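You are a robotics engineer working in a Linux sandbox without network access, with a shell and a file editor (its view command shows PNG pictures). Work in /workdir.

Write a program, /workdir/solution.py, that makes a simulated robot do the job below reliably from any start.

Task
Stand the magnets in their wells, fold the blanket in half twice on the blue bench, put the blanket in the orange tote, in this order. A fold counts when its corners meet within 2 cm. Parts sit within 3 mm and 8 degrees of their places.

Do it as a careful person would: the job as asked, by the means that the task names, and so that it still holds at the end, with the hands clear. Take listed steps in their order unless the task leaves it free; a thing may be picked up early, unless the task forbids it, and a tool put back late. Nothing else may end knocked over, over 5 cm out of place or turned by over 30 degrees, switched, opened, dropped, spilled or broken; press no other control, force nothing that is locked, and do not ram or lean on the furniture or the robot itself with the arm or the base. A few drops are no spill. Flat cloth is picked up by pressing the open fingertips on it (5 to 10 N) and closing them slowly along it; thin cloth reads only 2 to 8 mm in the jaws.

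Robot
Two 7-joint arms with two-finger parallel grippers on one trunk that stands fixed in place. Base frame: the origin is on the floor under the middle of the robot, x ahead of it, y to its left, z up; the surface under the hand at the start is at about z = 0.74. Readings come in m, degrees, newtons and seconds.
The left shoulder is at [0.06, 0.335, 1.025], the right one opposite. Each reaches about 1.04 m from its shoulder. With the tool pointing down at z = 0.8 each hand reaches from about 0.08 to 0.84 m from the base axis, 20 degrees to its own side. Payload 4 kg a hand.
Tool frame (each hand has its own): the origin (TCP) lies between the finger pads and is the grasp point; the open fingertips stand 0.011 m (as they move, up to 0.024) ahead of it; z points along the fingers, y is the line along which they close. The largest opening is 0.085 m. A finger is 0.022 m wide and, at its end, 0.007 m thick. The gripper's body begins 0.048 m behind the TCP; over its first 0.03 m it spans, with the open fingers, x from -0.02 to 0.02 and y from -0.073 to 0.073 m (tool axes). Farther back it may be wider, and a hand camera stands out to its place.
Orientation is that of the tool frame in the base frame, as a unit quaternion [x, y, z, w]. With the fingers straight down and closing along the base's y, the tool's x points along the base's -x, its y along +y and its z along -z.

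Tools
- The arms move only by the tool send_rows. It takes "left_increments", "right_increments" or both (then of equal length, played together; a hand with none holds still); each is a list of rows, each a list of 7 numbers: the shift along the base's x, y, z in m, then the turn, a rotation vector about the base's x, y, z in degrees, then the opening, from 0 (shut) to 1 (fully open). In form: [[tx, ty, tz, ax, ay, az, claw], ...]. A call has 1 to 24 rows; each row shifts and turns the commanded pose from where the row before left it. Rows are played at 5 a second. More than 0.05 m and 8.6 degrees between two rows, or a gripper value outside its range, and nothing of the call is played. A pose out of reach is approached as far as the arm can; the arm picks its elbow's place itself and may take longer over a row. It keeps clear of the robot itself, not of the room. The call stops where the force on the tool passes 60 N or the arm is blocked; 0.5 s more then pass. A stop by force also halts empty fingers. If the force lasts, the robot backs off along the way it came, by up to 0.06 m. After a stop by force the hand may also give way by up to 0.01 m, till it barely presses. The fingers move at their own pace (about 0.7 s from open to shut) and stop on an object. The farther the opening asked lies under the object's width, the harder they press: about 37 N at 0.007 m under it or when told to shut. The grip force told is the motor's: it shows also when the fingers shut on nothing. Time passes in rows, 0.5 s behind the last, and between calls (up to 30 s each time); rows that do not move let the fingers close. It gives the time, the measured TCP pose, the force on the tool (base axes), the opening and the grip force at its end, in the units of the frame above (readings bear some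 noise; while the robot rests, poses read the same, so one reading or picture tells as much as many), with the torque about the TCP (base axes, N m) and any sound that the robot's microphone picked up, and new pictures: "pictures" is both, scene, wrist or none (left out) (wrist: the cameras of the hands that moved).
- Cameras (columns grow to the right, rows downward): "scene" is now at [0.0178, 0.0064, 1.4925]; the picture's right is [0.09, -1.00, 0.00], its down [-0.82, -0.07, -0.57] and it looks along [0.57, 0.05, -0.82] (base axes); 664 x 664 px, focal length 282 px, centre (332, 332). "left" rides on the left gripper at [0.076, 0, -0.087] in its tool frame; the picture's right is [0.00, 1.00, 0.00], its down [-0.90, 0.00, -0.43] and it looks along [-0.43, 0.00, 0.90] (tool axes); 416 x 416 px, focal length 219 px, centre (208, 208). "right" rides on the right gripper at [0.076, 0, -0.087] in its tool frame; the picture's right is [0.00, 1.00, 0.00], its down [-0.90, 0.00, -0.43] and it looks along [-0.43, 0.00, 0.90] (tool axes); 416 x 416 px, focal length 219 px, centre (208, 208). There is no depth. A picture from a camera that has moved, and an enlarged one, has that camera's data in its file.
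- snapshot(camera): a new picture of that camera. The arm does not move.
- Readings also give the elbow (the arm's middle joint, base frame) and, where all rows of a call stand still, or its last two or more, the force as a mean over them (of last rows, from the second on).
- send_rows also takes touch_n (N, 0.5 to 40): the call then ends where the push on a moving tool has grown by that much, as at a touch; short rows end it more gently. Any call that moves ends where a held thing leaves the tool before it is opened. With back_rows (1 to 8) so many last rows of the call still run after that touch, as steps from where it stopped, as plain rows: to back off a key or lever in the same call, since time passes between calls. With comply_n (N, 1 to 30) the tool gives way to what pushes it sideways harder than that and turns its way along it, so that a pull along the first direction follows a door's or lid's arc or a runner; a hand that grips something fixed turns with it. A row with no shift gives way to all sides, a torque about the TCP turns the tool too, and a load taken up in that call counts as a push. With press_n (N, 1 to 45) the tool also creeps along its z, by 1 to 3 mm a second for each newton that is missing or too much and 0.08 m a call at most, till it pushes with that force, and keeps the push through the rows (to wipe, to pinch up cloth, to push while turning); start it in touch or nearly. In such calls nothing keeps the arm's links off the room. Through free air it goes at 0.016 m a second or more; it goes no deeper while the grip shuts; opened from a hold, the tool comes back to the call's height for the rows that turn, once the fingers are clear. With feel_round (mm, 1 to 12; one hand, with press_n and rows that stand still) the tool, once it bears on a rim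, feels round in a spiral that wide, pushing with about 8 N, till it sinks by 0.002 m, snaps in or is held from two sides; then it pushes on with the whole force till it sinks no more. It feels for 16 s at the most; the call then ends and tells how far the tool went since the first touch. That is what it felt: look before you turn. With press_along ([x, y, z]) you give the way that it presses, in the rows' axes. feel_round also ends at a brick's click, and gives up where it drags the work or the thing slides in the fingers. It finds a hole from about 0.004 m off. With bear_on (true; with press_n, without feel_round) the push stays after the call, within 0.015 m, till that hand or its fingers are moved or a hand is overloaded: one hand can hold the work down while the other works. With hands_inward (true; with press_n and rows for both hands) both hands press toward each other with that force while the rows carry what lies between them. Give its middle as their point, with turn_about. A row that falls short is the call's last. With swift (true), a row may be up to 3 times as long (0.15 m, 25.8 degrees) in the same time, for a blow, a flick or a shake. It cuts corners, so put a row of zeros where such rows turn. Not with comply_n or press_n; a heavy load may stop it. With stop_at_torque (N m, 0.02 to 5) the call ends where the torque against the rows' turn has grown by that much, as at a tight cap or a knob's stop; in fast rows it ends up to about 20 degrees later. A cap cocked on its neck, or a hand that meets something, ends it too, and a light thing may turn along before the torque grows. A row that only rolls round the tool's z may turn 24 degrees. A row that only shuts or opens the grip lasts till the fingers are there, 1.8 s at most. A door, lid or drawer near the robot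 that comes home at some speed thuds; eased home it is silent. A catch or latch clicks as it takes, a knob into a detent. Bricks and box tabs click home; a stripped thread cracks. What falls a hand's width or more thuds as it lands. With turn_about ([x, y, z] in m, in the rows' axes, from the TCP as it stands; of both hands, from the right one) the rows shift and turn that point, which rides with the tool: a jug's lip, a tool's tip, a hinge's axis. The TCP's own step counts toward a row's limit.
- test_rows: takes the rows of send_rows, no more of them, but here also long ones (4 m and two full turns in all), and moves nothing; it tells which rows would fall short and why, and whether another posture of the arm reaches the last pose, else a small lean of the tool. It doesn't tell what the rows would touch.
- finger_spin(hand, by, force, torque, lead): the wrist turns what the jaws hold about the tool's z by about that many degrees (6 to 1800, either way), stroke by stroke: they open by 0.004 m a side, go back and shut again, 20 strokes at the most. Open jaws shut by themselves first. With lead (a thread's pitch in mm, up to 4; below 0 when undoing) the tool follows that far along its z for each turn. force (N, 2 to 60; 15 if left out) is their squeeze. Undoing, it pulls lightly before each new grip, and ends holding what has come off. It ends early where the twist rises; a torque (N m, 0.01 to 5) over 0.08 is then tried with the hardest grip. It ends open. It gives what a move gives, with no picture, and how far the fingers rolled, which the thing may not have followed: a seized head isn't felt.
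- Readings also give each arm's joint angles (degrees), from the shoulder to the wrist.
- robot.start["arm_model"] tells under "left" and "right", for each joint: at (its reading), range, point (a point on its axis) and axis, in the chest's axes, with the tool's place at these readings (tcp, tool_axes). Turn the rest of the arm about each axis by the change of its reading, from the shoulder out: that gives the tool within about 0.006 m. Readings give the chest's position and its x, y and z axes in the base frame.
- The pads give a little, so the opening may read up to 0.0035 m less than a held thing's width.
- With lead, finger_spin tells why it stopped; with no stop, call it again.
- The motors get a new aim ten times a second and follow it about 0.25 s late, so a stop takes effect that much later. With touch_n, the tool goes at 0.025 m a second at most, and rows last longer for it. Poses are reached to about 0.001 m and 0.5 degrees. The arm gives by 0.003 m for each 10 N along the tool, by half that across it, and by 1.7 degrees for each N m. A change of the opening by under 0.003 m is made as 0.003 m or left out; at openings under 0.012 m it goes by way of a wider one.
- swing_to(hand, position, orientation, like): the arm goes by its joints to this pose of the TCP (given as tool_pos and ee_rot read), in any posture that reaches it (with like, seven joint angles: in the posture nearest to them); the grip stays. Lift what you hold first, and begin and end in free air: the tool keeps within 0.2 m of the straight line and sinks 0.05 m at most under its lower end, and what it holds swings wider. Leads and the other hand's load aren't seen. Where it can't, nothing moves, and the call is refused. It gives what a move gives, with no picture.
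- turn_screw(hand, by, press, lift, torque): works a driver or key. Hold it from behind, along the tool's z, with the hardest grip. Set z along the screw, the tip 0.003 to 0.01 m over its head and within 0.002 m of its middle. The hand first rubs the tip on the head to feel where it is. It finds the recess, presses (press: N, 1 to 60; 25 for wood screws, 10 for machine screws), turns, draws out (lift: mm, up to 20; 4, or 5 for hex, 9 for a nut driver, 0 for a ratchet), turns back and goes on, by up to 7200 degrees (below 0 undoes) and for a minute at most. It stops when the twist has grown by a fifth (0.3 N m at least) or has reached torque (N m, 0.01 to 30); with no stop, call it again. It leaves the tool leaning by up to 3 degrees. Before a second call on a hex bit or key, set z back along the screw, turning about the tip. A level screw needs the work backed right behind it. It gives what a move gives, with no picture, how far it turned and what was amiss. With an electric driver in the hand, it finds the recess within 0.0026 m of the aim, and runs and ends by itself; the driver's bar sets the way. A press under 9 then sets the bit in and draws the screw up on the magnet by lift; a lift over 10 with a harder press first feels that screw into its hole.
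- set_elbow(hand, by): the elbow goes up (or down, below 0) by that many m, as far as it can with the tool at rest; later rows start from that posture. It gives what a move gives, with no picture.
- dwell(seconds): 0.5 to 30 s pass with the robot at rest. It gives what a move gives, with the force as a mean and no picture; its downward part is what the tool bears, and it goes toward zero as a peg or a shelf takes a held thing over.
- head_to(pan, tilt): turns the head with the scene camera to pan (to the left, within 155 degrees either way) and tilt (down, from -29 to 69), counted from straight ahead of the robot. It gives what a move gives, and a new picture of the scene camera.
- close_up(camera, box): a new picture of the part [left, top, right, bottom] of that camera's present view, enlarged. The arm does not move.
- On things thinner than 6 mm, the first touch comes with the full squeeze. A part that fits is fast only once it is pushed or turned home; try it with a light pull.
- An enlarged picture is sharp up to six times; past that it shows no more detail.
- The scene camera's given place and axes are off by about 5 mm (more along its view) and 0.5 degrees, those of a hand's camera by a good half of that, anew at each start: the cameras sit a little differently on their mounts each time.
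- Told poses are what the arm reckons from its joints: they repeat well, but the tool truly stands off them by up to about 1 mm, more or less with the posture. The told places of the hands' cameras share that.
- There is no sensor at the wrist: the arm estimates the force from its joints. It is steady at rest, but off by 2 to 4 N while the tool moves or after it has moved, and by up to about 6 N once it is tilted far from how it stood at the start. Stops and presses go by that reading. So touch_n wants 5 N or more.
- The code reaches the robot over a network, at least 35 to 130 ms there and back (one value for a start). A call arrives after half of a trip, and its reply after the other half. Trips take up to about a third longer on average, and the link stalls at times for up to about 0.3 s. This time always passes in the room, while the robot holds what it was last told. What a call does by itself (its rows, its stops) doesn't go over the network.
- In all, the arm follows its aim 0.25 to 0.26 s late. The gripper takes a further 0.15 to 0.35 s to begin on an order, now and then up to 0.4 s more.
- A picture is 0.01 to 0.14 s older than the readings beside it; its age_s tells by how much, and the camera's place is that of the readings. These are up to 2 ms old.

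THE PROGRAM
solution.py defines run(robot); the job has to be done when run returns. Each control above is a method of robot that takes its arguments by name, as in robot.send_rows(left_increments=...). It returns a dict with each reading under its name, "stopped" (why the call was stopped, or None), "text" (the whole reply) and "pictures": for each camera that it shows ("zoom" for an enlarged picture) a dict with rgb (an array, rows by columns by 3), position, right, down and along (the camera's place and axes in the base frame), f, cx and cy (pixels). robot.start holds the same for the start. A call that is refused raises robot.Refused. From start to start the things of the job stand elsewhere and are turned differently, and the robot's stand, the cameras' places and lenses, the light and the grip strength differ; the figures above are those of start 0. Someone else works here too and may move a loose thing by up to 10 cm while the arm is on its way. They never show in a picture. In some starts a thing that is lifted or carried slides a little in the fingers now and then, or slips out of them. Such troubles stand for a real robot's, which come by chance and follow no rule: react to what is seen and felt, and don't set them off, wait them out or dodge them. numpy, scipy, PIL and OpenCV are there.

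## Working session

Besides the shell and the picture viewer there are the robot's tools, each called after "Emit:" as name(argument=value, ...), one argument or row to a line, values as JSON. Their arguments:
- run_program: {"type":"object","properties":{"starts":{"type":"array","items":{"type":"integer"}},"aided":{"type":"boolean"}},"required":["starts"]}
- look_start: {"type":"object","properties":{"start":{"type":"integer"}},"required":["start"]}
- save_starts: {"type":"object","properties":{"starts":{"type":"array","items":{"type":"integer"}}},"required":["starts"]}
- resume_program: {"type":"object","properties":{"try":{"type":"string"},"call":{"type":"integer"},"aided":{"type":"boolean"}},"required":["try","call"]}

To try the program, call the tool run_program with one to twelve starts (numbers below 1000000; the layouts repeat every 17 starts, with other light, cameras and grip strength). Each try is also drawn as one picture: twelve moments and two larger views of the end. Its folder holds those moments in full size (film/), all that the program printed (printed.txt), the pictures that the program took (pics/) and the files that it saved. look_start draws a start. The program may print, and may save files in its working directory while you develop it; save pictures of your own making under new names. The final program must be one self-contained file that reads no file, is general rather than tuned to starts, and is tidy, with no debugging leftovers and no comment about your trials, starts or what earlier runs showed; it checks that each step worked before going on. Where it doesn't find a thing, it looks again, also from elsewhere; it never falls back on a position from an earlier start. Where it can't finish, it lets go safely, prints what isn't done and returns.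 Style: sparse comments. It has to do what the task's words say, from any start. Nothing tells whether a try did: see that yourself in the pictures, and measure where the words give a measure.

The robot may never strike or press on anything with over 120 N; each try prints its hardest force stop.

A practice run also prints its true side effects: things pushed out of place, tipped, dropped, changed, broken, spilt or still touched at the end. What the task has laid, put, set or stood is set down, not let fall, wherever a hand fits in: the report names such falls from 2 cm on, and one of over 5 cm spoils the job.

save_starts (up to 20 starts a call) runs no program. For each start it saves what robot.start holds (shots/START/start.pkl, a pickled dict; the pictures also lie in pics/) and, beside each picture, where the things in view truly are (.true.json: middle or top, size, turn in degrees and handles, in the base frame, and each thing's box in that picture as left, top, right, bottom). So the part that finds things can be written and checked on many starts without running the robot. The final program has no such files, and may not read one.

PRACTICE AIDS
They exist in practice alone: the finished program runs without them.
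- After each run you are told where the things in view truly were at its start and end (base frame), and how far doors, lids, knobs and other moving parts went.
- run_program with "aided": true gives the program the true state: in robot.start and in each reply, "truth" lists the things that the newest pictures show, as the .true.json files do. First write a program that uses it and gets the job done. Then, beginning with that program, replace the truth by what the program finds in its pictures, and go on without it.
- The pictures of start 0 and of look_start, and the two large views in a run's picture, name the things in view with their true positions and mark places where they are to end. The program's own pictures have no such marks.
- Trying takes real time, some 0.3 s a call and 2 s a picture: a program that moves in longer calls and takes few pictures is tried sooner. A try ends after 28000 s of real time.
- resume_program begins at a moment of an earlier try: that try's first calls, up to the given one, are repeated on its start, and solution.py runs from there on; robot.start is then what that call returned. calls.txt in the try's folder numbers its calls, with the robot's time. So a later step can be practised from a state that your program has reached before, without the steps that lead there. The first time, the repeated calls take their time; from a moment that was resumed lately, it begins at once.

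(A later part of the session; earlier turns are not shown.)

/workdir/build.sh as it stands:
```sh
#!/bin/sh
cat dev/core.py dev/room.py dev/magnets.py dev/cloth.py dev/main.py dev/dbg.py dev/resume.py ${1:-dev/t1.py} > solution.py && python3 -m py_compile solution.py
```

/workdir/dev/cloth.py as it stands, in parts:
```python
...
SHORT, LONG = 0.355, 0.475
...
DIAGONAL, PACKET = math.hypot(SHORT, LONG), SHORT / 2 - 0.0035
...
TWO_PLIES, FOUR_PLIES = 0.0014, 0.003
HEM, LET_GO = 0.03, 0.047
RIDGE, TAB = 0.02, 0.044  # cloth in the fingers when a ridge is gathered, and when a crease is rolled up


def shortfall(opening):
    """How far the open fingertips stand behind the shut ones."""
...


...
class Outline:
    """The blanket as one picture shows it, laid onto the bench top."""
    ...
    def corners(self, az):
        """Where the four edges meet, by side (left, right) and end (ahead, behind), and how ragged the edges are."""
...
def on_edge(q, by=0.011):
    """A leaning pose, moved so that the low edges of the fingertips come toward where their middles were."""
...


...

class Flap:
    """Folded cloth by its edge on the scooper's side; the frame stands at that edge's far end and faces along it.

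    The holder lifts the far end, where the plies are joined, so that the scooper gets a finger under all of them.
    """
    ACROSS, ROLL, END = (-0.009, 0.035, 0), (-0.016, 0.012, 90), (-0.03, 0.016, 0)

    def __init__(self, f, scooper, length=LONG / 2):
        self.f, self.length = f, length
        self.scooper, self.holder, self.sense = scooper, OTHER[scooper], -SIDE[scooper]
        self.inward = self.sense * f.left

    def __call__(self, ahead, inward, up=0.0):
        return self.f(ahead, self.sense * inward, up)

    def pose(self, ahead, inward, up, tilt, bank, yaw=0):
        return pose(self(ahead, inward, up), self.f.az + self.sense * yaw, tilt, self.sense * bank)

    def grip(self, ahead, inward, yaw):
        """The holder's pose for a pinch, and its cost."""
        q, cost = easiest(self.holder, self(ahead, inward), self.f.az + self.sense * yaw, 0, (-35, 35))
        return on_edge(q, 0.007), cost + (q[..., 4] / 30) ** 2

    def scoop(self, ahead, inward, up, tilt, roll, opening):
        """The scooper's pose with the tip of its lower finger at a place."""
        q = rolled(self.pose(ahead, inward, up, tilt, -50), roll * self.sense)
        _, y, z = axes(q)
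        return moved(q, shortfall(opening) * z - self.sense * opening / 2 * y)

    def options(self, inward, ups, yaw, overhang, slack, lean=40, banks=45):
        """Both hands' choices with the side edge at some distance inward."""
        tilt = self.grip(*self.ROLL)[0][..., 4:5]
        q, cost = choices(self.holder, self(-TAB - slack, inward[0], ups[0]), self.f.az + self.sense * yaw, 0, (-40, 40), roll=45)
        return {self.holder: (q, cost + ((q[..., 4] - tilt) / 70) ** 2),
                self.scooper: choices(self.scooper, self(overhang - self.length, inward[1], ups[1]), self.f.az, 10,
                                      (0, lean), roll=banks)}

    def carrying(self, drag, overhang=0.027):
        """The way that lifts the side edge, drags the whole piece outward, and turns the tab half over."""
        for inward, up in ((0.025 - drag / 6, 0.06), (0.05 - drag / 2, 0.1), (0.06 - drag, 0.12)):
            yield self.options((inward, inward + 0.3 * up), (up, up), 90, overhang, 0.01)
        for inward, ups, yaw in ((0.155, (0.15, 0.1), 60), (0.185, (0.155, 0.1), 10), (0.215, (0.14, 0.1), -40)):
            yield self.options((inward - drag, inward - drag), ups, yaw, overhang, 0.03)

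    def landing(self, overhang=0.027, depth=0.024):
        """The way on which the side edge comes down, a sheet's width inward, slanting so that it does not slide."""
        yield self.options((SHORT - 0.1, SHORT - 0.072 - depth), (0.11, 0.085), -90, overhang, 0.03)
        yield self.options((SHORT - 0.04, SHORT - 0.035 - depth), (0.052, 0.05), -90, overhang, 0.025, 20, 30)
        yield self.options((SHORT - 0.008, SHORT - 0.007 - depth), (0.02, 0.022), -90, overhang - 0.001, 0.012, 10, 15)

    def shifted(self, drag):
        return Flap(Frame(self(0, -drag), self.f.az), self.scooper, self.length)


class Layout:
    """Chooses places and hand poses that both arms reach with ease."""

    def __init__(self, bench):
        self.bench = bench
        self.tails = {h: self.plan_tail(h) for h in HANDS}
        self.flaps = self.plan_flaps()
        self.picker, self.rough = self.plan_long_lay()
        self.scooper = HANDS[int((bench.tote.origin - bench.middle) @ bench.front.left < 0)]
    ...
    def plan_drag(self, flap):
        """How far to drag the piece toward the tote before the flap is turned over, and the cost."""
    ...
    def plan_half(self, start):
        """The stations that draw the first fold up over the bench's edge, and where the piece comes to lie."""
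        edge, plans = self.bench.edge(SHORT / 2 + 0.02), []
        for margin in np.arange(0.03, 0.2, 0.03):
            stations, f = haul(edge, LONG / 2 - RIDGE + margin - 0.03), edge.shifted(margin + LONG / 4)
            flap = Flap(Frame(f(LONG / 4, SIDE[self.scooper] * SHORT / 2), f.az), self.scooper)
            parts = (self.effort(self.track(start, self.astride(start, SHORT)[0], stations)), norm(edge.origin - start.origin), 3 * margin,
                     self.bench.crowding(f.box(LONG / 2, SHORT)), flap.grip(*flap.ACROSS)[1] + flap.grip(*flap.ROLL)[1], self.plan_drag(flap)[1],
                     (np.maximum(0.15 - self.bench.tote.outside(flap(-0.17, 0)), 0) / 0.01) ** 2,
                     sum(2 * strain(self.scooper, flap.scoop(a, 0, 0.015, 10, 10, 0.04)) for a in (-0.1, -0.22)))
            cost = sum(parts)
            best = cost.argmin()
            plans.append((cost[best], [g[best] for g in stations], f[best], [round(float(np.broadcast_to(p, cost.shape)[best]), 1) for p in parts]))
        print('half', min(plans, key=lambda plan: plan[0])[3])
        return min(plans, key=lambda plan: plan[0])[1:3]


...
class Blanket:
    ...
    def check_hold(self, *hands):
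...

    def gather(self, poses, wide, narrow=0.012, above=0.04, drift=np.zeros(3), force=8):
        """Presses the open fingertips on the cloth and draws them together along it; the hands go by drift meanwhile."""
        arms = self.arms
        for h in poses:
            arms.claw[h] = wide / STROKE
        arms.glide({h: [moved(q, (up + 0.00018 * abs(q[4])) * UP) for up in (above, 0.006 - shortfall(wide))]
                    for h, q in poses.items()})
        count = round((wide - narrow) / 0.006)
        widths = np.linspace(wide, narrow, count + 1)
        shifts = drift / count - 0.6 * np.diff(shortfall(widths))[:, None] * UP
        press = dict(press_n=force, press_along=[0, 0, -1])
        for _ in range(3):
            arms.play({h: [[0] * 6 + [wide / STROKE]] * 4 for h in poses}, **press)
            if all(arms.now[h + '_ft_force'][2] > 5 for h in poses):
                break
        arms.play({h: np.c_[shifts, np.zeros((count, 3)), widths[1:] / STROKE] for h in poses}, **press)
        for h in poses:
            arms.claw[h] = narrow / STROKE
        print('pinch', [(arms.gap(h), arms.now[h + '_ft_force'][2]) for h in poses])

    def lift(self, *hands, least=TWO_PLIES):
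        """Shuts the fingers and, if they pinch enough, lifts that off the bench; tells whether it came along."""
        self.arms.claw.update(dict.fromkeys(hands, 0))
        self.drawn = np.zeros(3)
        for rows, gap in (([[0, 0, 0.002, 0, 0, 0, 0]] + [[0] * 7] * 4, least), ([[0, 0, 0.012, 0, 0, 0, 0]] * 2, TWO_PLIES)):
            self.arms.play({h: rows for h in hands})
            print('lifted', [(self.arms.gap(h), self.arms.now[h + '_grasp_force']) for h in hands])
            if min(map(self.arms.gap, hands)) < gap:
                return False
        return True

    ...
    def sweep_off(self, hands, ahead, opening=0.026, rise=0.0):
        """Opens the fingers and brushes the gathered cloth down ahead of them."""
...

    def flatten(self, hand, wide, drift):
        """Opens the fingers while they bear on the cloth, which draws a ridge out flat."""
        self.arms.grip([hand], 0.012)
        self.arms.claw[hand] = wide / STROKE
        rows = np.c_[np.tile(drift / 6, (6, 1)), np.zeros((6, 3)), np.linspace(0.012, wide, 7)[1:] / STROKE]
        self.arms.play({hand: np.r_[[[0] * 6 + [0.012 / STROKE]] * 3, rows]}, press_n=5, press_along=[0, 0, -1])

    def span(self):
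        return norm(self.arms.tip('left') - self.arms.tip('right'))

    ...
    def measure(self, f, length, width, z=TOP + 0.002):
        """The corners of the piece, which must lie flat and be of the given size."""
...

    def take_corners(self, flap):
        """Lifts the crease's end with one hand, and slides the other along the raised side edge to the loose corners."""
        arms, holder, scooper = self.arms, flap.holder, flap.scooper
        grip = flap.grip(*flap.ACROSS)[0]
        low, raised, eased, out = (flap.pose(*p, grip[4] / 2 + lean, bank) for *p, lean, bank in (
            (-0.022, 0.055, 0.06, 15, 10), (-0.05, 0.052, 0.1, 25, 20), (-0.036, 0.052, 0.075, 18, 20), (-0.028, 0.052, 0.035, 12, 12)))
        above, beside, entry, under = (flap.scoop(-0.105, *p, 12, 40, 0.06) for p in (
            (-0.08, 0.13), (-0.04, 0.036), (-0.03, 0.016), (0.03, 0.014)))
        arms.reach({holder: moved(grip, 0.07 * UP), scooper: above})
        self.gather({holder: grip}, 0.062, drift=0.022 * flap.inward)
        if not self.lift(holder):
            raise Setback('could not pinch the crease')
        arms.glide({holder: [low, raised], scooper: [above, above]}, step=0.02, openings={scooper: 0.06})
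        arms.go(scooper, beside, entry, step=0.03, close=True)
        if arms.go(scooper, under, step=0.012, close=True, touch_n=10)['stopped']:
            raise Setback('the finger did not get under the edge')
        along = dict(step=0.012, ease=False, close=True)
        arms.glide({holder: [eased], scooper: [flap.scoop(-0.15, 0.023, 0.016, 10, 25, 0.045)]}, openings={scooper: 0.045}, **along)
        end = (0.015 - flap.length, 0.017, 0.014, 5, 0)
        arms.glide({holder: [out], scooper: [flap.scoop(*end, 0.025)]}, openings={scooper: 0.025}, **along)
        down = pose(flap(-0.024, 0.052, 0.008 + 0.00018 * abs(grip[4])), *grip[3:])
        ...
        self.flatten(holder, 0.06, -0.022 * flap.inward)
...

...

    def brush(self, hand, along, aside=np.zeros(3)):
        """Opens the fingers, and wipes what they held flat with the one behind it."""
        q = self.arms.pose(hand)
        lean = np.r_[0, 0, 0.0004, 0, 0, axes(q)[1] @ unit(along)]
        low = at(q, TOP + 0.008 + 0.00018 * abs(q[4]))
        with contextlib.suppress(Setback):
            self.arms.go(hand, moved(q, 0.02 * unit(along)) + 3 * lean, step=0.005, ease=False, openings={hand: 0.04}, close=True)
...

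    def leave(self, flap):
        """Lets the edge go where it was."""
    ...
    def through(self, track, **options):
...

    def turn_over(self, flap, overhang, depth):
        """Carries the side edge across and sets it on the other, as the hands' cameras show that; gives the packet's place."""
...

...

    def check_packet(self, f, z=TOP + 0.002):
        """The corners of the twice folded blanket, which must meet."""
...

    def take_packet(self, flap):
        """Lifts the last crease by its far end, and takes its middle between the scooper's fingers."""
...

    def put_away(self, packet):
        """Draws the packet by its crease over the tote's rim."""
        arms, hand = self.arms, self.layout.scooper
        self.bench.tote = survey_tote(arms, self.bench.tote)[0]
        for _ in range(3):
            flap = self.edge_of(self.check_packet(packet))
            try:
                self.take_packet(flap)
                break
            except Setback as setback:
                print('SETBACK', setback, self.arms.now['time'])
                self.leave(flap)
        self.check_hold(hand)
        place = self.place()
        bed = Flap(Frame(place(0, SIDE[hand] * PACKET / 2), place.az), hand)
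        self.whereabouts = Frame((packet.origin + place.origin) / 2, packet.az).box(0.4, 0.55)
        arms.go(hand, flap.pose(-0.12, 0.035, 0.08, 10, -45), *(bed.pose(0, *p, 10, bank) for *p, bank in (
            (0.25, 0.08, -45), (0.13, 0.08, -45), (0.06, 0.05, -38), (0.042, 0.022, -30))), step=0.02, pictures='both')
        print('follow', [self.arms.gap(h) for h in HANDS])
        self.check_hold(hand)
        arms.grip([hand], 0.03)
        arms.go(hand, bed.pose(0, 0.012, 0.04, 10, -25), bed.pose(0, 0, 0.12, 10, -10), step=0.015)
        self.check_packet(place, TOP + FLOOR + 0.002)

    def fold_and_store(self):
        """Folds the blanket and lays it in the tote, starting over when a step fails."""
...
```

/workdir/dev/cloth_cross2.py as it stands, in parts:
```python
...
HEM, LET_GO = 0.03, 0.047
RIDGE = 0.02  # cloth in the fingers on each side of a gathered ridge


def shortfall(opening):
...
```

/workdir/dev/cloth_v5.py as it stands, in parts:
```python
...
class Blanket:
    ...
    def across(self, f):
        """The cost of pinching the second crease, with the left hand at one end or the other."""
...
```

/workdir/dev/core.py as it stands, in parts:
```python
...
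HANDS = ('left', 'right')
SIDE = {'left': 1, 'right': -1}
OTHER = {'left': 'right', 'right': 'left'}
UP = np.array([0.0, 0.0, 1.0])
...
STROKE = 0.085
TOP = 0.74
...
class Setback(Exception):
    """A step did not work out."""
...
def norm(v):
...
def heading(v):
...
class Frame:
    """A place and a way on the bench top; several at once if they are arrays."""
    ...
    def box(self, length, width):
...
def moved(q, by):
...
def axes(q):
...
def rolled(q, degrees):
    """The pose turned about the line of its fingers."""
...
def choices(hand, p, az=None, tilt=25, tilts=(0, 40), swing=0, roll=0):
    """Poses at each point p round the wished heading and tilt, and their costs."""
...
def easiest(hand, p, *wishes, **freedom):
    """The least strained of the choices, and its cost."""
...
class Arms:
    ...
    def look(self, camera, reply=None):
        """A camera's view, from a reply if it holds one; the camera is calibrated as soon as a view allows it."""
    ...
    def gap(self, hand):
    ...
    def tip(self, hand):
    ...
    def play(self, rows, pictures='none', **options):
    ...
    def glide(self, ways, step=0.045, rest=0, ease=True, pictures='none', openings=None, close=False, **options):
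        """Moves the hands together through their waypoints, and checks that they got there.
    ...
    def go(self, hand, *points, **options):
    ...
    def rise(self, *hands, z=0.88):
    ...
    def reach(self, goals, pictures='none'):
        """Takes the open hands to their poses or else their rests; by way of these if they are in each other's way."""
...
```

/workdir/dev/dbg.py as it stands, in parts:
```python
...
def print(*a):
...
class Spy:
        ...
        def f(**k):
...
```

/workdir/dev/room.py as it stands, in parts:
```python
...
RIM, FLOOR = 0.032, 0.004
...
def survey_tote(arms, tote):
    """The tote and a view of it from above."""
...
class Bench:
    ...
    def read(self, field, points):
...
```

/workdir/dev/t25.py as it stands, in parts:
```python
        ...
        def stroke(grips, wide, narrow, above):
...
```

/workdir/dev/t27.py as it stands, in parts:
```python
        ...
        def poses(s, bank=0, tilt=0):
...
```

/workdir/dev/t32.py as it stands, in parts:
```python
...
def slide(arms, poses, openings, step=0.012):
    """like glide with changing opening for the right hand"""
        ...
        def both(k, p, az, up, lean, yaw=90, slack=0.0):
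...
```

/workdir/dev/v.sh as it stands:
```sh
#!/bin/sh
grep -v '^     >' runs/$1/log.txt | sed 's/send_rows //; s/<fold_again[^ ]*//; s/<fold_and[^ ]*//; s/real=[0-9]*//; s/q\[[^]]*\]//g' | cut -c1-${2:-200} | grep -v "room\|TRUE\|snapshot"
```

```bash
cd /workdir && P=runs/087_start53/pics; python3 dev/mont.py v/a.png 4 416 $P/112_left.png $P/122_right.png $P/132_zoom.png $P/134_left.png $P/142_right.png $P/143_right.png $P/145_right.png $P/145_left.png $P/148_right.png $P/151_right.png
```

```text
(no output)
```

View /workdir/v/a.png

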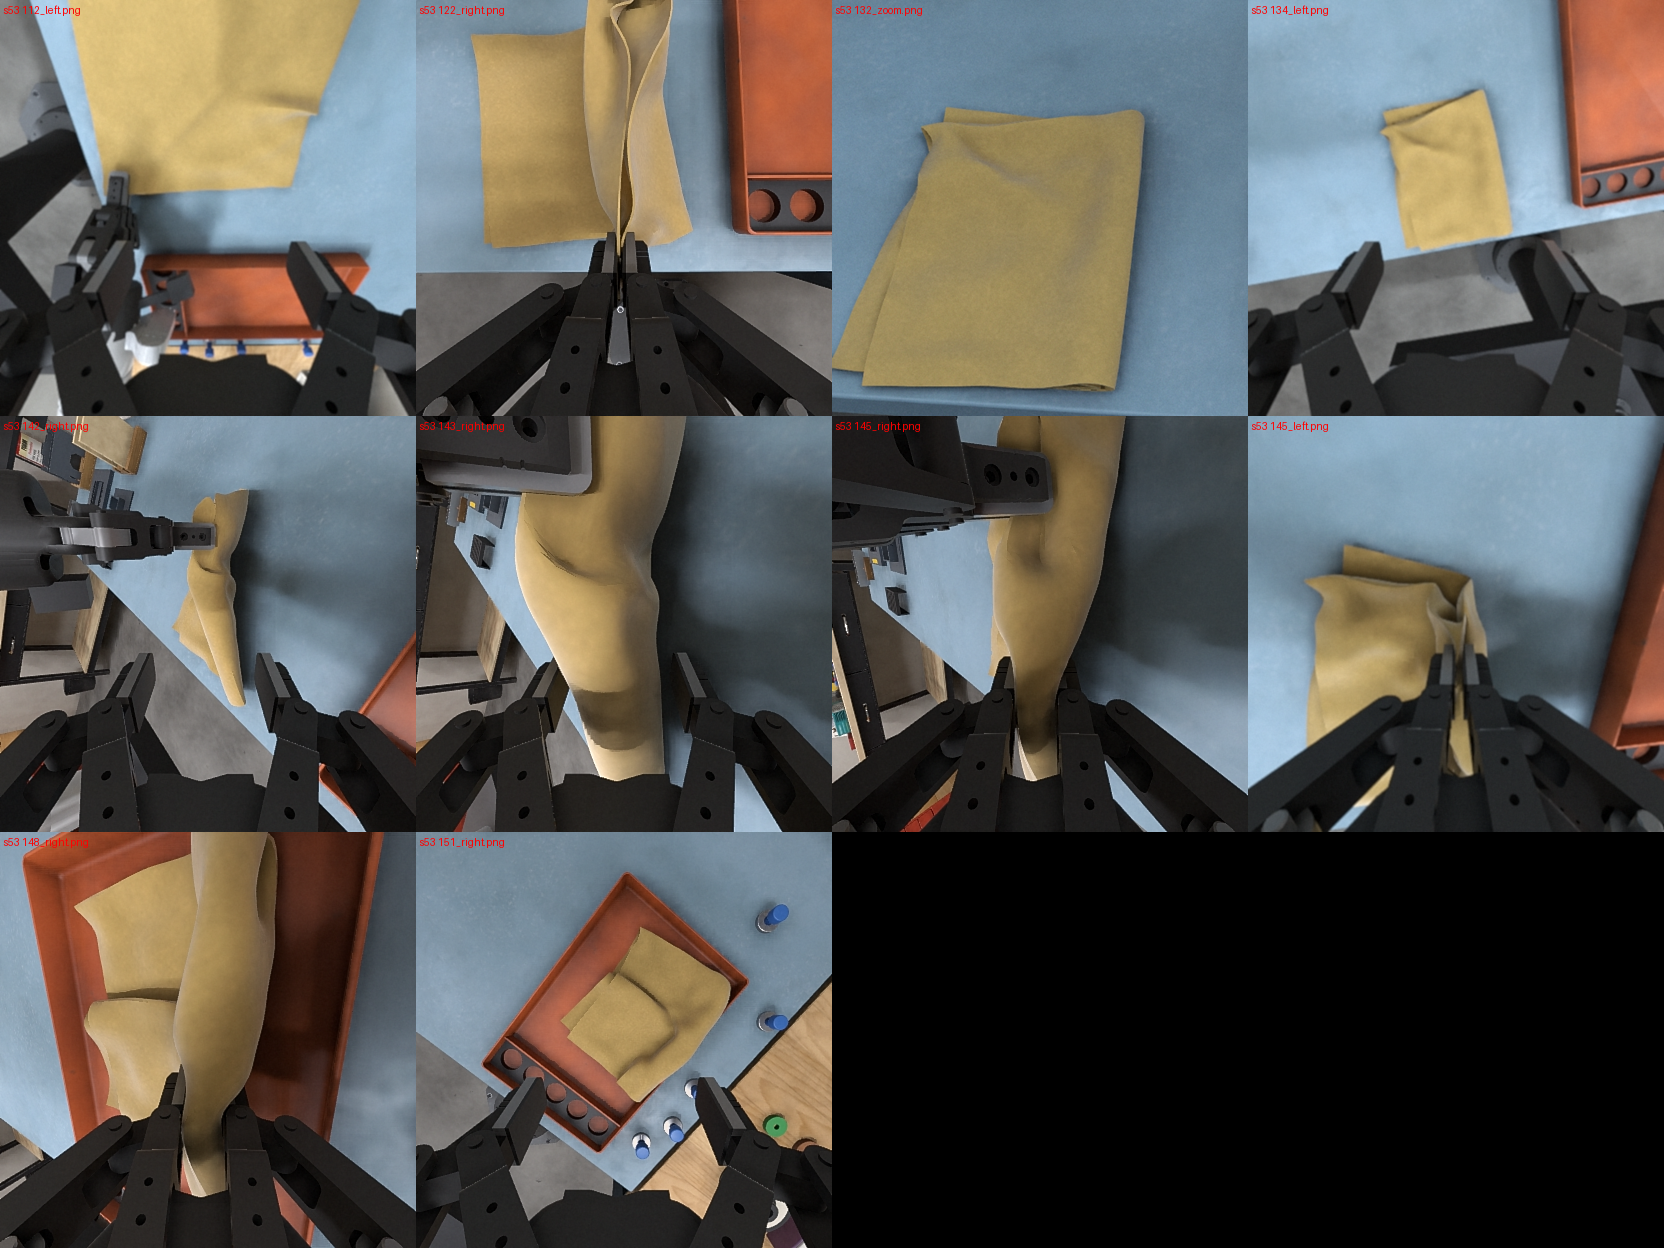

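```bash
cd /workdir && cp dev/cloth.py dev/cloth_face.py && cat > /tmp/e.py <<'EOF'
s=open('dev/cloth.py').read()
def between(a,b,new):
    global s
    i=s.index(a); j=s.index(b,i)
    s=s[:i]+new+s[j:]
def rep(a,b):
    global s
    assert s.count(a)==1,(a,s.count(a))
    s=s.replace(a,b)
rep("RIDGE, TAB = 0.02, 0.044  # cloth in the fingers when a ridge is gathered, and when a crease is rolled up\n",
    "RIDGE = 0.02  # cloth in the fingers on each side of a gathered ridge\nOVERHANG, DEPTH = 0.018, 0.022  # how a scooped corner lies in the fingers\n")
between("class Flap:", "class Layout:", '''class Flap:
    """The half that the second fold turns over; the frame stands at its side edge's far end and faces along that.

    The holder lifts the far end, where the plies are joined, so that the scooper gets a finger under both.
    """

    def __init__(self, f, scooper, length=LONG / 2):
        self.f, self.length = f, length
        self.scooper, self.holder, self.sense = scooper, OTHER[scooper], -SIDE[scooper]
        self.inward = self.sense * f.left

    def __call__(self, ahead, inward, up=0.0):
        return self.f(ahead, self.sense * inward, up)

    def pose(self, ahead, inward, up, tilt, bank):
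        return pose(self(ahead, inward, up), self.f.az, tilt, self.sense * bank)

    def grip(self, hand, ahead, inward):
        """The pose for gathering a ridge along the side edge, and its cost."""
        q, cost = easiest(hand, self(ahead, inward), self.f.az, 0, (-25, 35))
        return on_edge(q, 0.007), cost + (q[..., 4] / 30) ** 2

    def scoop(self, ahead, inward, up, tilt, roll, opening):
        """The scooper's pose with the tip of its lower finger at a place."""
        q = rolled(self.pose(ahead, inward, up, tilt, -50), roll * self.sense)
        _, y, z = axes(q)
        return moved(q, shortfall(opening) * z - self.sense * opening / 2 * y)

    def options(self, inwards, ups, slack, lean=40, banks=45):
        """The holder's and the scooper's choices with the side edge at some distance inward."""
        return {self.holder: choices(self.holder, self(-0.012 - slack, inwards[0], ups[0]), self.f.az, 0, (-30, 40), roll=banks),
                self.scooper: choices(self.scooper, self(OVERHANG - self.length, inwards[1], ups[1]), self.f.az, 10,
                                      (0, lean), roll=banks)}

    def carrying(self, drag):
        """The way that lifts the side edge, drags the whole piece outward, and takes the edge half across."""
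        for inward, up in ((0.045 - drag / 6, 0.06), (0.08 - drag / 2, 0.1), (0.095 - drag, 0.12)):
            yield self.options((inward + 0.03, inward), (up, up), 0.01)
        for inward, ups in ((0.155, (0.1, 0.1)), (0.185, (0.1, 0.1)), (0.215, (0.095, 0.1))):
            yield self.options((inward - drag, inward - drag), ups, 0.012)

    def landing(self):
        """The way on which the side edge comes down, a sheet's width inward, slanting so that it does not slide."""
        yield self.options((SHORT - 0.125, SHORT - 0.072 - DEPTH), (0.08, 0.085), 0.012)
        yield self.options((SHORT - 0.09, SHORT - 0.035 - DEPTH), (0.047, 0.05), 0.008, 20, 30)
        yield self.options((SHORT - 0.068, SHORT - 0.006 - DEPTH), (0.024, 0.022), 0.002, 10, 15)

    def shifted(self, drag):
        return Flap(Frame(self(0, -drag), self.f.az), self.scooper, self.length)


''')
rep("flap.grip(*flap.ACROSS)[1] + flap.grip(*flap.ROLL)[1]", "2 * flap.grip(flap.holder, -0.009, 0.035)[1]")
between("    def gather(self", "    def lift(self", '''    def stroke(self, hands, first, last, drift, force):
        """Presses the fingertips on the cloth and changes their opening; the hands go by drift meanwhile."""
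        arms, count = self.arms, round(abs(first - last) / 0.006)
        widths = np.linspace(first, last, count + 1)
        shifts = drift / count - 0.6 * np.diff(shortfall(widths))[:, None] * UP
        press = dict(press_n=force, press_along=[0, 0, -1])
        for _ in range(3):
            arms.play({h: [[0] * 6 + [first / STROKE]] * 4 for h in hands}, **press)
            if all(arms.now[h + '_ft_force'][2] > force - 3 for h in hands):
                break
        arms.play({h: np.c_[shifts, np.zeros((count, 3)), widths[1:] / STROKE] for h in hands}, **press)
        arms.claw.update(dict.fromkeys(hands, last / STROKE))
        print('pinch', [(arms.gap(h), arms.now[h + '_ft_force'][2]) for h in hands])

    def gather(self, poses, wide, narrow=0.012, drift=np.zeros(3)):
        """Sets the open fingertips on the cloth and draws them together along it."""
        self.arms.claw.update(dict.fromkeys(poses, wide / STROKE))
        self.arms.glide({h: [moved(q, (up + 0.00018 * abs(q[4])) * UP) for up in (0.04, 0.006 - shortfall(wide))]
                         for h, q in poses.items()})
        self.stroke(poses, wide, narrow, drift, 8)

''')
between("    def flatten(self", "    def span(self", "")
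between("    def take_corners(self", "    def brush(self", '''    def take_side(self, flap):
        """Lifts the crease's end with one hand, and slides the other along the raised side edge to the loose corners."""
        arms, holder, scooper = self.arms, flap.holder, flap.scooper
        grip = flap.grip(holder, -0.009, 0.035)[0]
        low, raised, eased, out = (flap.pose(*p, grip[4] / 2 + lean, bank) for *p, lean, bank in (
            (-0.022, 0.055, 0.06, 15, 10), (-0.05, 0.052, 0.1, 25, 20), (-0.036, 0.052, 0.075, 18, 20), (-0.028, 0.052, 0.04, 12, 15)))
        watch = flap.pose(-flap.length - 0.02, -0.02, 0.11, 10, -25)
        arms.reach({holder: moved(grip, 0.07 * UP), scooper: watch})
        self.gather({holder: grip}, 0.062, drift=0.022 * flap.inward)
        if not self.lift(holder):
            raise Setback('could not pinch the crease')
        arms.go(holder, low, raised, step=0.02, close=True)
        corner = Outline(arms.look(scooper), self.bench, flap(-flap.length, 0), 0.1).corner(-flap.f.ahead - flap.inward)[0]
        ahead, inward = (corner - flap.f.origin) @ flap.f.ahead, (corner - flap.f.origin) @ flap.inward
        print('found', corner, ahead + flap.length, inward)
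        if max(abs(ahead + flap.length), abs(inward)) > 0.04:
            raise Setback('lost sight of the loose corners')
        *beside, under = (flap.scoop(-0.105, *p, 12, 40, 0.06) for p in ((-0.06, 0.08), (-0.04, 0.036), (-0.03, 0.016), (0.03, 0.014)))
        arms.go(scooper, *beside, step=0.03, openings={scooper: 0.06}, close=True)
        if arms.go(scooper, under, step=0.012, close=True, touch_n=10)['stopped']:
            raise Setback('the finger did not get under the edge')
        along = dict(step=0.012, ease=False, close=True)
        arms.glide({holder: [eased], scooper: [flap.scoop(-0.15, 0.025, 0.016, 10, 25, 0.045)]}, openings={scooper: 0.045}, **along)
        end = (ahead + OVERHANG - 0.003, inward + DEPTH + 0.003, 0.014, 5, 0)
        arms.glide({holder: [out], scooper: [flap.scoop(*end, 0.025)]}, openings={scooper: 0.025}, **along)
        arms.go(scooper, flap.scoop(*end, 0), step=0.005, ease=False, rest=3, openings={scooper: 0}, close=True)
        print('pinch', arms.gap(holder), arms.gap(scooper), arms.tip(scooper))
        if min(map(arms.gap, HANDS)) < TWO_PLIES:
            raise Setback('did not get both corners')

''')
rep("TOP + 0.008 + 0.00018 * abs(q[4]))\n", "TOP + 0.01 + 0.00018 * abs(q[4]))\n")
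between("    def turn_over(self", "    def check_packet(self", '''    def turn_over(self, flap):
        """Carries the side edge across and sets it on the other, as the hands' cameras show that; gives the packet's place."""
        arms, drag = self.arms, self.layout.plan_drag(flap)[0]
        self.whereabouts = Frame(flap(-LONG / 4, SHORT / 2 - drag / 2), flap.f.az).box(0.35, 0.45 + drag)
        reply = self.through(flap.carrying(drag), step=0.025, pictures='wrist')
        far, near = (Outline(arms.look(h, reply), self.bench, flap(-0.1, SHORT - drag), 0.25).corner(flap.inward + s * flap.f.ahead)[0]
                     for h, s in ((flap.holder, 1), (flap.scooper, -1)))
        print('found', far, near, norm(far - near) - flap.length, drag)
        if abs(norm(far - near) - flap.length) > 0.02:
            raise Setback('lost sight of the lower corners')
        flap = Flap(Frame(far, heading(far - near)), flap.scooper, norm(far - near)).shifted(SHORT)
        self.through(flap.landing(), step=0.02)
        self.sweep_off([flap.holder], 0.09 * flap.inward, 0.012, -0.008)
        self.brush(flap.scooper, (0.034 + DEPTH) * flap.inward, (0.003 - OVERHANG) * flap.f.ahead)
        arms.rise(*HANDS, z=TOP + 0.12)
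        return Frame(flap(-flap.length / 2, 0.75 * SHORT), flap.f.az)

    def edge_of(self, corners):
        far, near = corners[HANDS.index(self.layout.scooper)]
        return Flap(Frame(far, heading(far - near)), self.layout.scooper, norm(far - near))

    def fold_again(self, half):
        """Turns the half on the tote's side over onto the other; gives the packet's place."""
        for _ in range(3):
            flap = self.edge_of(self.measure(half, LONG / 2, SHORT))
            try:
                self.take_side(flap)
            except Setback as setback:
                print('SETBACK', setback, self.arms.now['time'])
                self.leave(flap)
            else:
                return self.turn_over(flap)
        raise Setback('could not take up the side edge')

''')
between("    def take_packet(self", "    def fold_and_store(self", '''    def put_away(self, packet):
        """Gathers a ridge along the packet's crease, draws it over the tote's rim, and strokes it flat again."""
        arms, hand = self.arms, self.layout.scooper
        self.bench.tote = survey_tote(arms, self.bench.tote)[0]
        flap = self.edge_of(self.check_packet(packet))
        grip = flap.grip(hand, -flap.length / 2, 0.043)[0]
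        arms.reach({hand: moved(grip, 0.07 * UP)})
        self.gather({hand: grip}, 0.07, 0.018, 0.023 * flap.inward)
        if not self.lift(hand, least=FOUR_PLIES):
            raise Setback('could not pinch the folded blanket')
        place = self.place()
        bed = Flap(Frame(place(0, SIDE[hand] * PACKET / 2), place.az), hand)
        self.whereabouts = Frame((packet.origin + place.origin) / 2, packet.az).box(0.4, 0.55)
        down = bed.grip(hand, 0, 0.06)[0]
        arms.go(hand, flap.pose(-flap.length / 2, 0.055, 0.08, grip[4], 0), *(moved(down, inward * bed.inward + up * UP) for inward, up in (
            (0.19, 0.078), (0.07, 0.078), (0.025, 0.05), (0, 0.016))), step=0.02, pictures='both')
        print('follow', [self.arms.gap(h) for h in HANDS])
        self.check_hold(hand)
        arms.grip([hand], 0.018)
        self.stroke([hand], 0.018, 0.07, -0.023 * bed.inward, 6)
        self.check_packet(place, TOP + FLOOR + 0.002)

''')
open('dev/cloth.py','w').write(s)
EOF
python3 /tmp/e.py && ./build.sh dev/t33.py && grep -n "TAB\|above=\|force=" dev/cloth.py
```

```text
(no output)
```

Emit:
resume_program(
  try="068_start53",
  call=63,
  aided=true,
)

```text
start 53: the program ran to its end; ended at 296 s after 48 calls; force stops 0; side effects: none; picture: runs/088_start53/film.png
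truly, at the start (base frame, m): magnet middle [0.494, -0.23, 0.757], turned -92.0 degrees; magnet middle [0.55, -0.253, 0.757], turned 2.0 degrees; magnet middle [0.622, -0.236, 0.757], turned -80.0 degrees; magnet middle [0.886, -0.148, 0.757], turned -121.0 degrees; magnet middle [0.778, -0.253, 0.757], turned -119.0 degrees; blanket middle [0.64, 0.321, 0.765], its own corners [[0.501, 0.353, 0.741], [0.606, 0.287, 0.741], [0.72, 0.382, 0.741], [0.679, 0.27, 0.756]], 19% lying open; blue bench top [0.725, 0.434, 0.74], turned 90.0 degrees; orange tote top [0.648, -0.065, 0.744], turned -90.0 degrees; small wire spool middle [0.55, -0.428, 0.769], turned -90.0 degrees; tote middle [0.62, -0.065, 0.756], turned -90.0 degrees; spool washer middle [0.66, -0.385, 0.745], turned -90.0 degrees; brake disc middle [0.66, -0.46, 0.745], turned -90.0 degrees
truly, at the end (base frame, m): magnet middle [0.494, -0.23, 0.757], turned -92.0 degrees; magnet middle [0.55, -0.253, 0.757], turned 2.0 degrees; magnet middle [0.622, -0.236, 0.757], turned -80.0 degrees; magnet middle [0.886, -0.148, 0.757], turned -121.0 degrees; magnet middle [0.778, -0.253, 0.757], turned -119.0 degrees; blanket middle [0.643, -0.046, 0.75], its own corners [[0.52, 0.036, 0.745], [0.523, 0.005, 0.75], [0.523, 0.021, 0.754], [0.519, 0.02, 0.746]], 25% lying open; blue bench top [0.725, 0.434, 0.74], turned 90.0 degrees; orange tote top [0.648, -0.065, 0.744], turned -90.0 degrees; fire grate middle [0.48, 0.7, 0.752], turned 0.0 degrees; small wire spool middle [0.55, -0.428, 0.769], turned -90.0 degrees; spool washer middle [0.66, -0.385, 0.745], turned -90.0 degrees; flue top middle [0.6, 0.697, 0.75], turned -90.0 degrees; brake disc middle [0.66, -0.46, 0.745], turned -90.0 degrees; tote middle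 [0.62, -0.065, 0.756], turned -90.0 degrees; firebrick liner middle [0.74, 0.674, 0.803], turned -90.0 degrees; firebrick liner middle [0.74, 0.726, 0.803], turned -90.0 degrees
```

```bash
cd /workdir; dev/v.sh 088_start53 | sed -n '/^\[7\]/,$p'; ls runs/088_start53/pics | grep png | tr '\n' ' '
```

```text
[7] reach<view_at<overlook<inspect<measure t=210.8  left | l [0.5139 0.3617 1.029 ] F[2.0, -1.0, -3.2] gap 0.0849 g0.0 
## shift left None [0.9953 1.     0.9773]
## size [-5.0573 -5.0133] [-1.6341  4.128 ] [1.7336 0.7851 0.7668 0.2266] [0.6745 0.5347 0.4421 0.541  0.666  0.1814 0.4336 0.1819]
[8] reach<take_side t=214.7   | l [0.658  0.2169 0.8105] F[0.9, -1.5, -1.3] gap 0.0849 g0.0  | r [0.4137 0.1621 0.8492] F[2.0, 1.6, 2.2] gap 0.0851 g0.1 
[9] gather<take_side t=216.2   | l [0.6564 0.2168 0.7402] F[0.5, -2.9, -1.2] gap 0.0621 g0.0 
[10] stroke<gather<take_side t=217.6   | l [0.6586 0.2158 0.7356] F[-0.6, -0.4, 8.4] gap 0.0633 g3.0 
     c [[0.448, 0.546, 0.741], [0.435, 0.19, 0.741], [0.434, 0.184, 0.741], [0.442, 0.537, 0.741]] open 0.51 top 0.753
[11] stroke<gather<take_side t=219.8   | l [0.6595 0.2353 0.7416] F[1.4, -3.7, 8.6] gap 0.0115 g1.4 
     c [[0.454, 0.541, 0.741], [0.444, 0.184, 0.741], [0.444, 0.177, 0.741], [0.449, 0.532, 0.741]] open 0.49 top 0.762
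## pinch [(0.0115, 8.6)]
[12] lift<take_side t=221.3   | l [0.659  0.2377 0.7416] F[1.7, -1.4, 5.6] gap 0.0032 g30.3 
     c [[0.454, 0.541, 0.741], [0.448, 0.184, 0.741], [0.45, 0.176, 0.741], [0.449, 0.532, 0.741]] open 0.48 top 0.765
## lifted [(0.0032, 30.3)]
[13] lift<take_side t=222.3   | l [0.6564 0.2376 0.7616] F[1.8, -1.4, -2.2] gap 0.0032 g29.7 
     c [[0.454, 0.541, 0.741], [0.447, 0.184, 0.741], [0.448, 0.177, 0.741], [0.449, 0.532, 0.741]] open 0.48 top 0.78
## lifted [(0.0032, 29.7)]
[14] take_side t=224.5   | l [0.6165 0.2341 0.8397] F[1.9, -0.6, -2.9] gap 0.0032 g29.1 
     c [[0.469, 0.536, 0.741], [0.428, 0.181, 0.741], [0.429, 0.173, 0.742], [0.462, 0.527, 0.741]] open 0.45 top 0.854
     c [[0.469, 0.536, 0.741], [0.428, 0.181, 0.741], [0.429, 0.173, 0.741], [0.462, 0.527, 0.741]] open 0.45 top 0.854
## found [0.4269 0.1743 0.74  ] -0.0066694504718139425 -0.007670797433486619
[16] take_side t=228.5   | r [0.5431 0.1742 0.7679] F[1.1, 0.5, 2.0] gap 0.0591 g0.0 
     c [[0.469, 0.536, 0.741], [0.428, 0.181, 0.741], [0.429, 0.173, 0.741], [0.463, 0.527, 0.741]] open 0.45 top 0.854
[17] take_side t=231.6   | r [0.5424 0.2331 0.7654] F[1.1, 0.5, 2.4] gap 0.0591 g0.0 
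[18] take_side t=233.2   | l [0.6301 0.2335 0.8147] F[1.0, -2.6, -0.2] gap 0.0032 g29.6  | r [0.5077 0.2227 0.77  ] F[1.3, 1.1, 0.3] gap 0.0453 g0.0 
     c [[0.469, 0.536, 0.741], [0.424, 0.182, 0.741], [0.424, 0.174, 0.742], [0.463, 0.527, 0.741]] open 0.46 top 0.829
[19] take_side t=234.9   | l [0.6384 0.2334 0.7801] F[1.8, -1.7, -0.4] gap 0.0032 g29.4  | r [0.4422 0.2082 0.7628] F[2.3, 2.1, 2.9] gap 0.0248 g0.2 
     c [[0.469, 0.536, 0.741], [0.417, 0.192, 0.761], [0.42, 0.183, 0.767], [0.463, 0.527, 0.741]] open 0.47 top 0.795
[20] take_side t=236.7   | r [0.4416 0.1993 0.7545] F[1.1, 1.9, 3.1] gap 0.0028 g30.4 
     c [[0.469, 0.536, 0.741], [0.417, 0.19, 0.761], [0.421, 0.183, 0.769], [0.463, 0.528, 0.741]] open 0.47 top 0.795
## pinch 0.0032 0.0028 [0.4416 0.1993 0.7545]
[21] through<turn_over t=241.8  right+left | l [0.6423 0.1466 0.8352] F[2.8, -3.0, -1.1] gap 0.0032 g29.7  | r [0.4514 0.1471 0.84  ] F[1.2, -0.5, -0.3] gap 0.0028 g29.6 
     c [[0.429, 0.308, 0.741], [0.425, 0.146, 0.84], [0.424, 0.148, 0.85], [0.424, 0.298, 0.741]] open 0.31 top 0.867
## follow [0.0032, 0.0028]
## found [0.6576 0.3202 0.74  ] [0.428  0.3051 0.74  ] -0.002410292155325927 0.25
[22] through<turn_over t=244.6   | l [0.6476 0.2518 0.7638] F[1.2, -1.6, -0.7] gap 0.0032 g29.5  | r [0.4478 0.2778 0.7609] F[2.4, -1.6, 1.4] gap 0.0028 g29.8 
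     c [[0.429, 0.308, 0.741], [0.423, 0.273, 0.77], [0.425, 0.272, 0.779], [0.424, 0.299, 0.741]] open 0.25 top 0.782
## follow [0.0032, 0.0028]
[23] grip<sweep_off<turn_over t=246.0   | l [0.6479 0.2511 0.7637] F[0.8, -2.2, -1.2] gap 0.012 g0.2 
     c [[0.429, 0.308, 0.741], [0.423, 0.273, 0.77], [0.426, 0.272, 0.78], [0.424, 0.299, 0.741]] open 0.25 top 0.783
[24] sweep_off<turn_over t=249.5   | l [0.6417 0.3414 0.844 ] F[1.2, -0.9, -2.7] gap 0.026 g0.1 
[25] brush<turn_over t=251.0   | r [0.4467 0.2977 0.7622] F[1.8, -1.0, 0.3] gap 0.0405 g0.1 
     c [[0.429, 0.31, 0.741], [0.422, 0.3, 0.747], [0.428, 0.322, 0.747], [0.424, 0.301, 0.742]] open 0.26 top 0.764
[26] brush<turn_over t=253.0   | r [0.4292 0.3327 0.7987] F[0.8, 2.1, -0.5] gap 0.0405 g0.1 
     c [[0.425, 0.323, 0.741], [0.414, 0.32, 0.744], [0.425, 0.335, 0.747], [0.42, 0.315, 0.742]] open 0.26 top 0.764
[27] rise<turn_over t=254.5   | l [0.642  0.3414 0.8601] F[1.2, -1.0, -3.3] gap 0.026 g0.0  | r [0.4293 0.3328 0.8601] F[1.9, 1.9, -0.7] gap 0.0405 g0.1 
[28] reach t=258.7  scene+right+left | l [0.4352 0.6648 1.0608] F[2.8, -0.8, -1.2] gap 0.0851 g0.0  | r [ 0.5572 -0.2764  1.0597] F[-0.4, 1.0, -1.0] gap 0.0851 g0.0 
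[30] close_up zoom t=None  zoom
## RES fold2 [[4, -1, -2], [-7, -3, 1], [5, 11, 4], [-2, -8, -1]] worst 21 mid [421, 323, 743] [0.0851, 0.0851] 0.764 0.26
[31] reach<view_at<overlook<survey_tote<put_away t=261.1  right | r [ 0.5897 -0.0906  1.0962] F[1.7, 0.0, -0.4] gap 0.0851 g0.0 
## shift right None [0.9678 1.     0.9963]
## tote [ 0.6186 -0.0651  0.74  ] 0.013454285450279713 0.34490033984184265 0.22839757800102234 True
[32] reach<view_at<overlook<inspect<measure t=264.5  right+left | l [0.5101 0.2333 0.9942] F[1.5, -0.7, -0.2] gap 0.0851 g0.1  | r [ 0.5566 -0.2769  1.0597] F[1.3, 1.2, 0.2] gap 0.0851 g0.0 
## shift left None [0.9953 1.     0.9773]
## size [2.9583 1.8645] [ 0.7221 11.3923] [1.3412 1.5233 1.0595 0.6653] [0.6545 0.3151 0.4146 0.3316 0.651  0.1404 0.4117 0.1462]
[33] reach<put_away t=268.3   | l [0.4351 0.6655 1.0606] F[0.7, -0.3, -3.5] gap 0.0851 g0.0  | r [0.5388 0.1869 0.8103] F[1.9, -0.6, 0.6] gap 0.0851 g0.1 
[34] gather<put_away t=269.9   | r [0.5396 0.1862 0.7419] F[0.2, -0.1, 1.5] gap 0.0704 g0.2 
     c [[0.425, 0.323, 0.741], [0.414, 0.319, 0.744], [0.425, 0.335, 0.747], [0.42, 0.315, 0.742]] open 0.26 top 0.765
[35] stroke<gather<put_away t=271.3   | r [0.5398 0.1876 0.7385] F[0.1, 0.0, 5.2] gap 0.0713 g1.5 
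     c [[0.425, 0.323, 0.741], [0.414, 0.318, 0.744], [0.425, 0.335, 0.747], [0.42, 0.315, 0.742]] open 0.26 top 0.766
[36] stroke<gather<put_away t=273.6   | r [0.5419 0.2106 0.7466] F[0.3, -1.7, 10.0] gap 0.0179 g3.6 
     c [[0.425, 0.312, 0.741], [0.416, 0.306, 0.744], [0.425, 0.324, 0.746], [0.421, 0.303, 0.742]] open 0.22 top 0.781
## pinch [(0.0179, 10.0)]
[37] lift<put_away t=275.2   | r [0.5418 0.211  0.7469] F[0.4, 0.0, 7.1] gap 0.0064 g10.4 
     c [[0.423, 0.312, 0.741], [0.418, 0.305, 0.745], [0.422, 0.324, 0.746], [0.419, 0.303, 0.742]] open 0.21 top 0.78
## lifted [(0.0064, 10.4)]
[38] lift<put_away t=276.7   | r [0.5396 0.2091 0.7636] F[-1.4, 0.3, -1.3] gap 0.0048 g29.8 
     c [[0.422, 0.314, 0.741], [0.417, 0.306, 0.745], [0.42, 0.325, 0.746], [0.418, 0.305, 0.742]] open 0.21 top 0.796
## lifted [(0.0048, 29.8)]
[39] put_away t=282.0   | r [ 0.6535 -0.0887  0.7643] F[0.4, 2.1, 0.6] gap 0.0048 g29.7 
     c [[0.519, 0.022, 0.745], [0.525, -0.012, 0.75], [0.522, 0.005, 0.753], [0.519, 0.004, 0.746]] open 0.22 top 0.804
[40] put_away t=282.8  scene+right | r [ 0.6539 -0.0911  0.7607] F[0.8, 0.2, -0.5] gap 0.0048 g29.5 
     c [[0.52, 0.022, 0.745], [0.525, -0.012, 0.75], [0.523, 0.005, 0.754], [0.52, 0.004, 0.746]] open 0.23 top 0.802
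## follow [0.0851, 0.0048]
[41] grip<put_away t=284.0   | r [ 0.6537 -0.0914  0.7605] F[0.7, 0.8, -0.3] gap 0.0177 g0.2 
     c [[0.519, 0.026, 0.745], [0.523, -0.006, 0.75], [0.522, 0.01, 0.754], [0.519, 0.009, 0.746]] open 0.24 top 0.792
[42] stroke<put_away t=285.4   | r [ 0.6531 -0.0912  0.7507] F[0.9, -1.1, 1.8] gap 0.0177 g0.2 
     c [[0.52, 0.028, 0.745], [0.523, -0.004, 0.75], [0.522, 0.012, 0.754], [0.518, 0.011, 0.746]] open 0.24 top 0.782
[43] stroke<put_away t=286.7   | r [ 0.6537 -0.091   0.7491] F[-0.8, -1.0, 4.8] gap 0.0177 g0.4 
[44] stroke<put_away t=289.1   | r [ 0.6539 -0.1138  0.7396] F[0.2, 0.3, 3.8] gap 0.0708 g1.6 
     c [[0.52, 0.036, 0.745], [0.523, 0.004, 0.75], [0.523, 0.021, 0.754], [0.519, 0.02, 0.746]] open 0.24 top 0.779
## pinch [(0.0708, 3.8)]
[45] rise<overlook<inspect<measure<check_packet t=290.7   | r [ 0.6536 -0.115   0.8189] F[1.0, 0.5, -1.6] gap 0.0704 g0.0 
     c [[0.52, 0.036, 0.745], [0.523, 0.005, 0.75], [0.523, 0.021, 0.754], [0.519, 0.02, 0.746]] open 0.25 top 0.778
[46] reach<view_at<overlook<inspect<measure t=293.1  right | r [ 0.6148 -0.0908  0.9635] F[0.7, 0.9, -1.6] gap 0.0851 g0.1 
## shift right None [0.9678 1.     0.9963]
## size [  6.7416 -18.7765] [-0.0019 -9.0545] [1.8672 1.7849 1.4025 9.447 ] [ 0.7558  0.0498  0.512   0.036   0.759  -0.1241  0.5402 -0.1265]
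[47] reach t=295.5  scene+right | r [ 0.557  -0.2763  1.06  ] F[0.7, 0.5, -3.1] gap 0.0851 g0.0 
[48] close_up zoom t=None  zoom
## RES tote [[0, 16, -4], [1, -16, 1], [2, 0, 5], [-2, 0, -3]] worst 32 mid [521, 20, 749] [0.0851, 0.0851] 0.778 0.25
087_left.png 087_right.png 088_left.png 088_right.png 088_scene.png 094_left.png 094_scene.png 095_left.png 104_right.png 111_left.png 111_right.png 119_left.png 119_right.png 119_scene.png 120_scene.png 121_zoom.png 122_right.png 123_left.png 123_right.png 132_right.png 132_scene.png 138_right.png 139_right.png 139_scene.png 140_zoom.png 
```

```bash
cd /workdir && P=runs/088_start53/pics; python3 dev/mont.py v/a.png 4 416 $P/104_right.png $P/111_right.png $P/111_left.png $P/121_zoom.png $P/123_left.png $P/132_right.png $P/138_right.png $P/140_zoom.png
```

```text
(no output)
```

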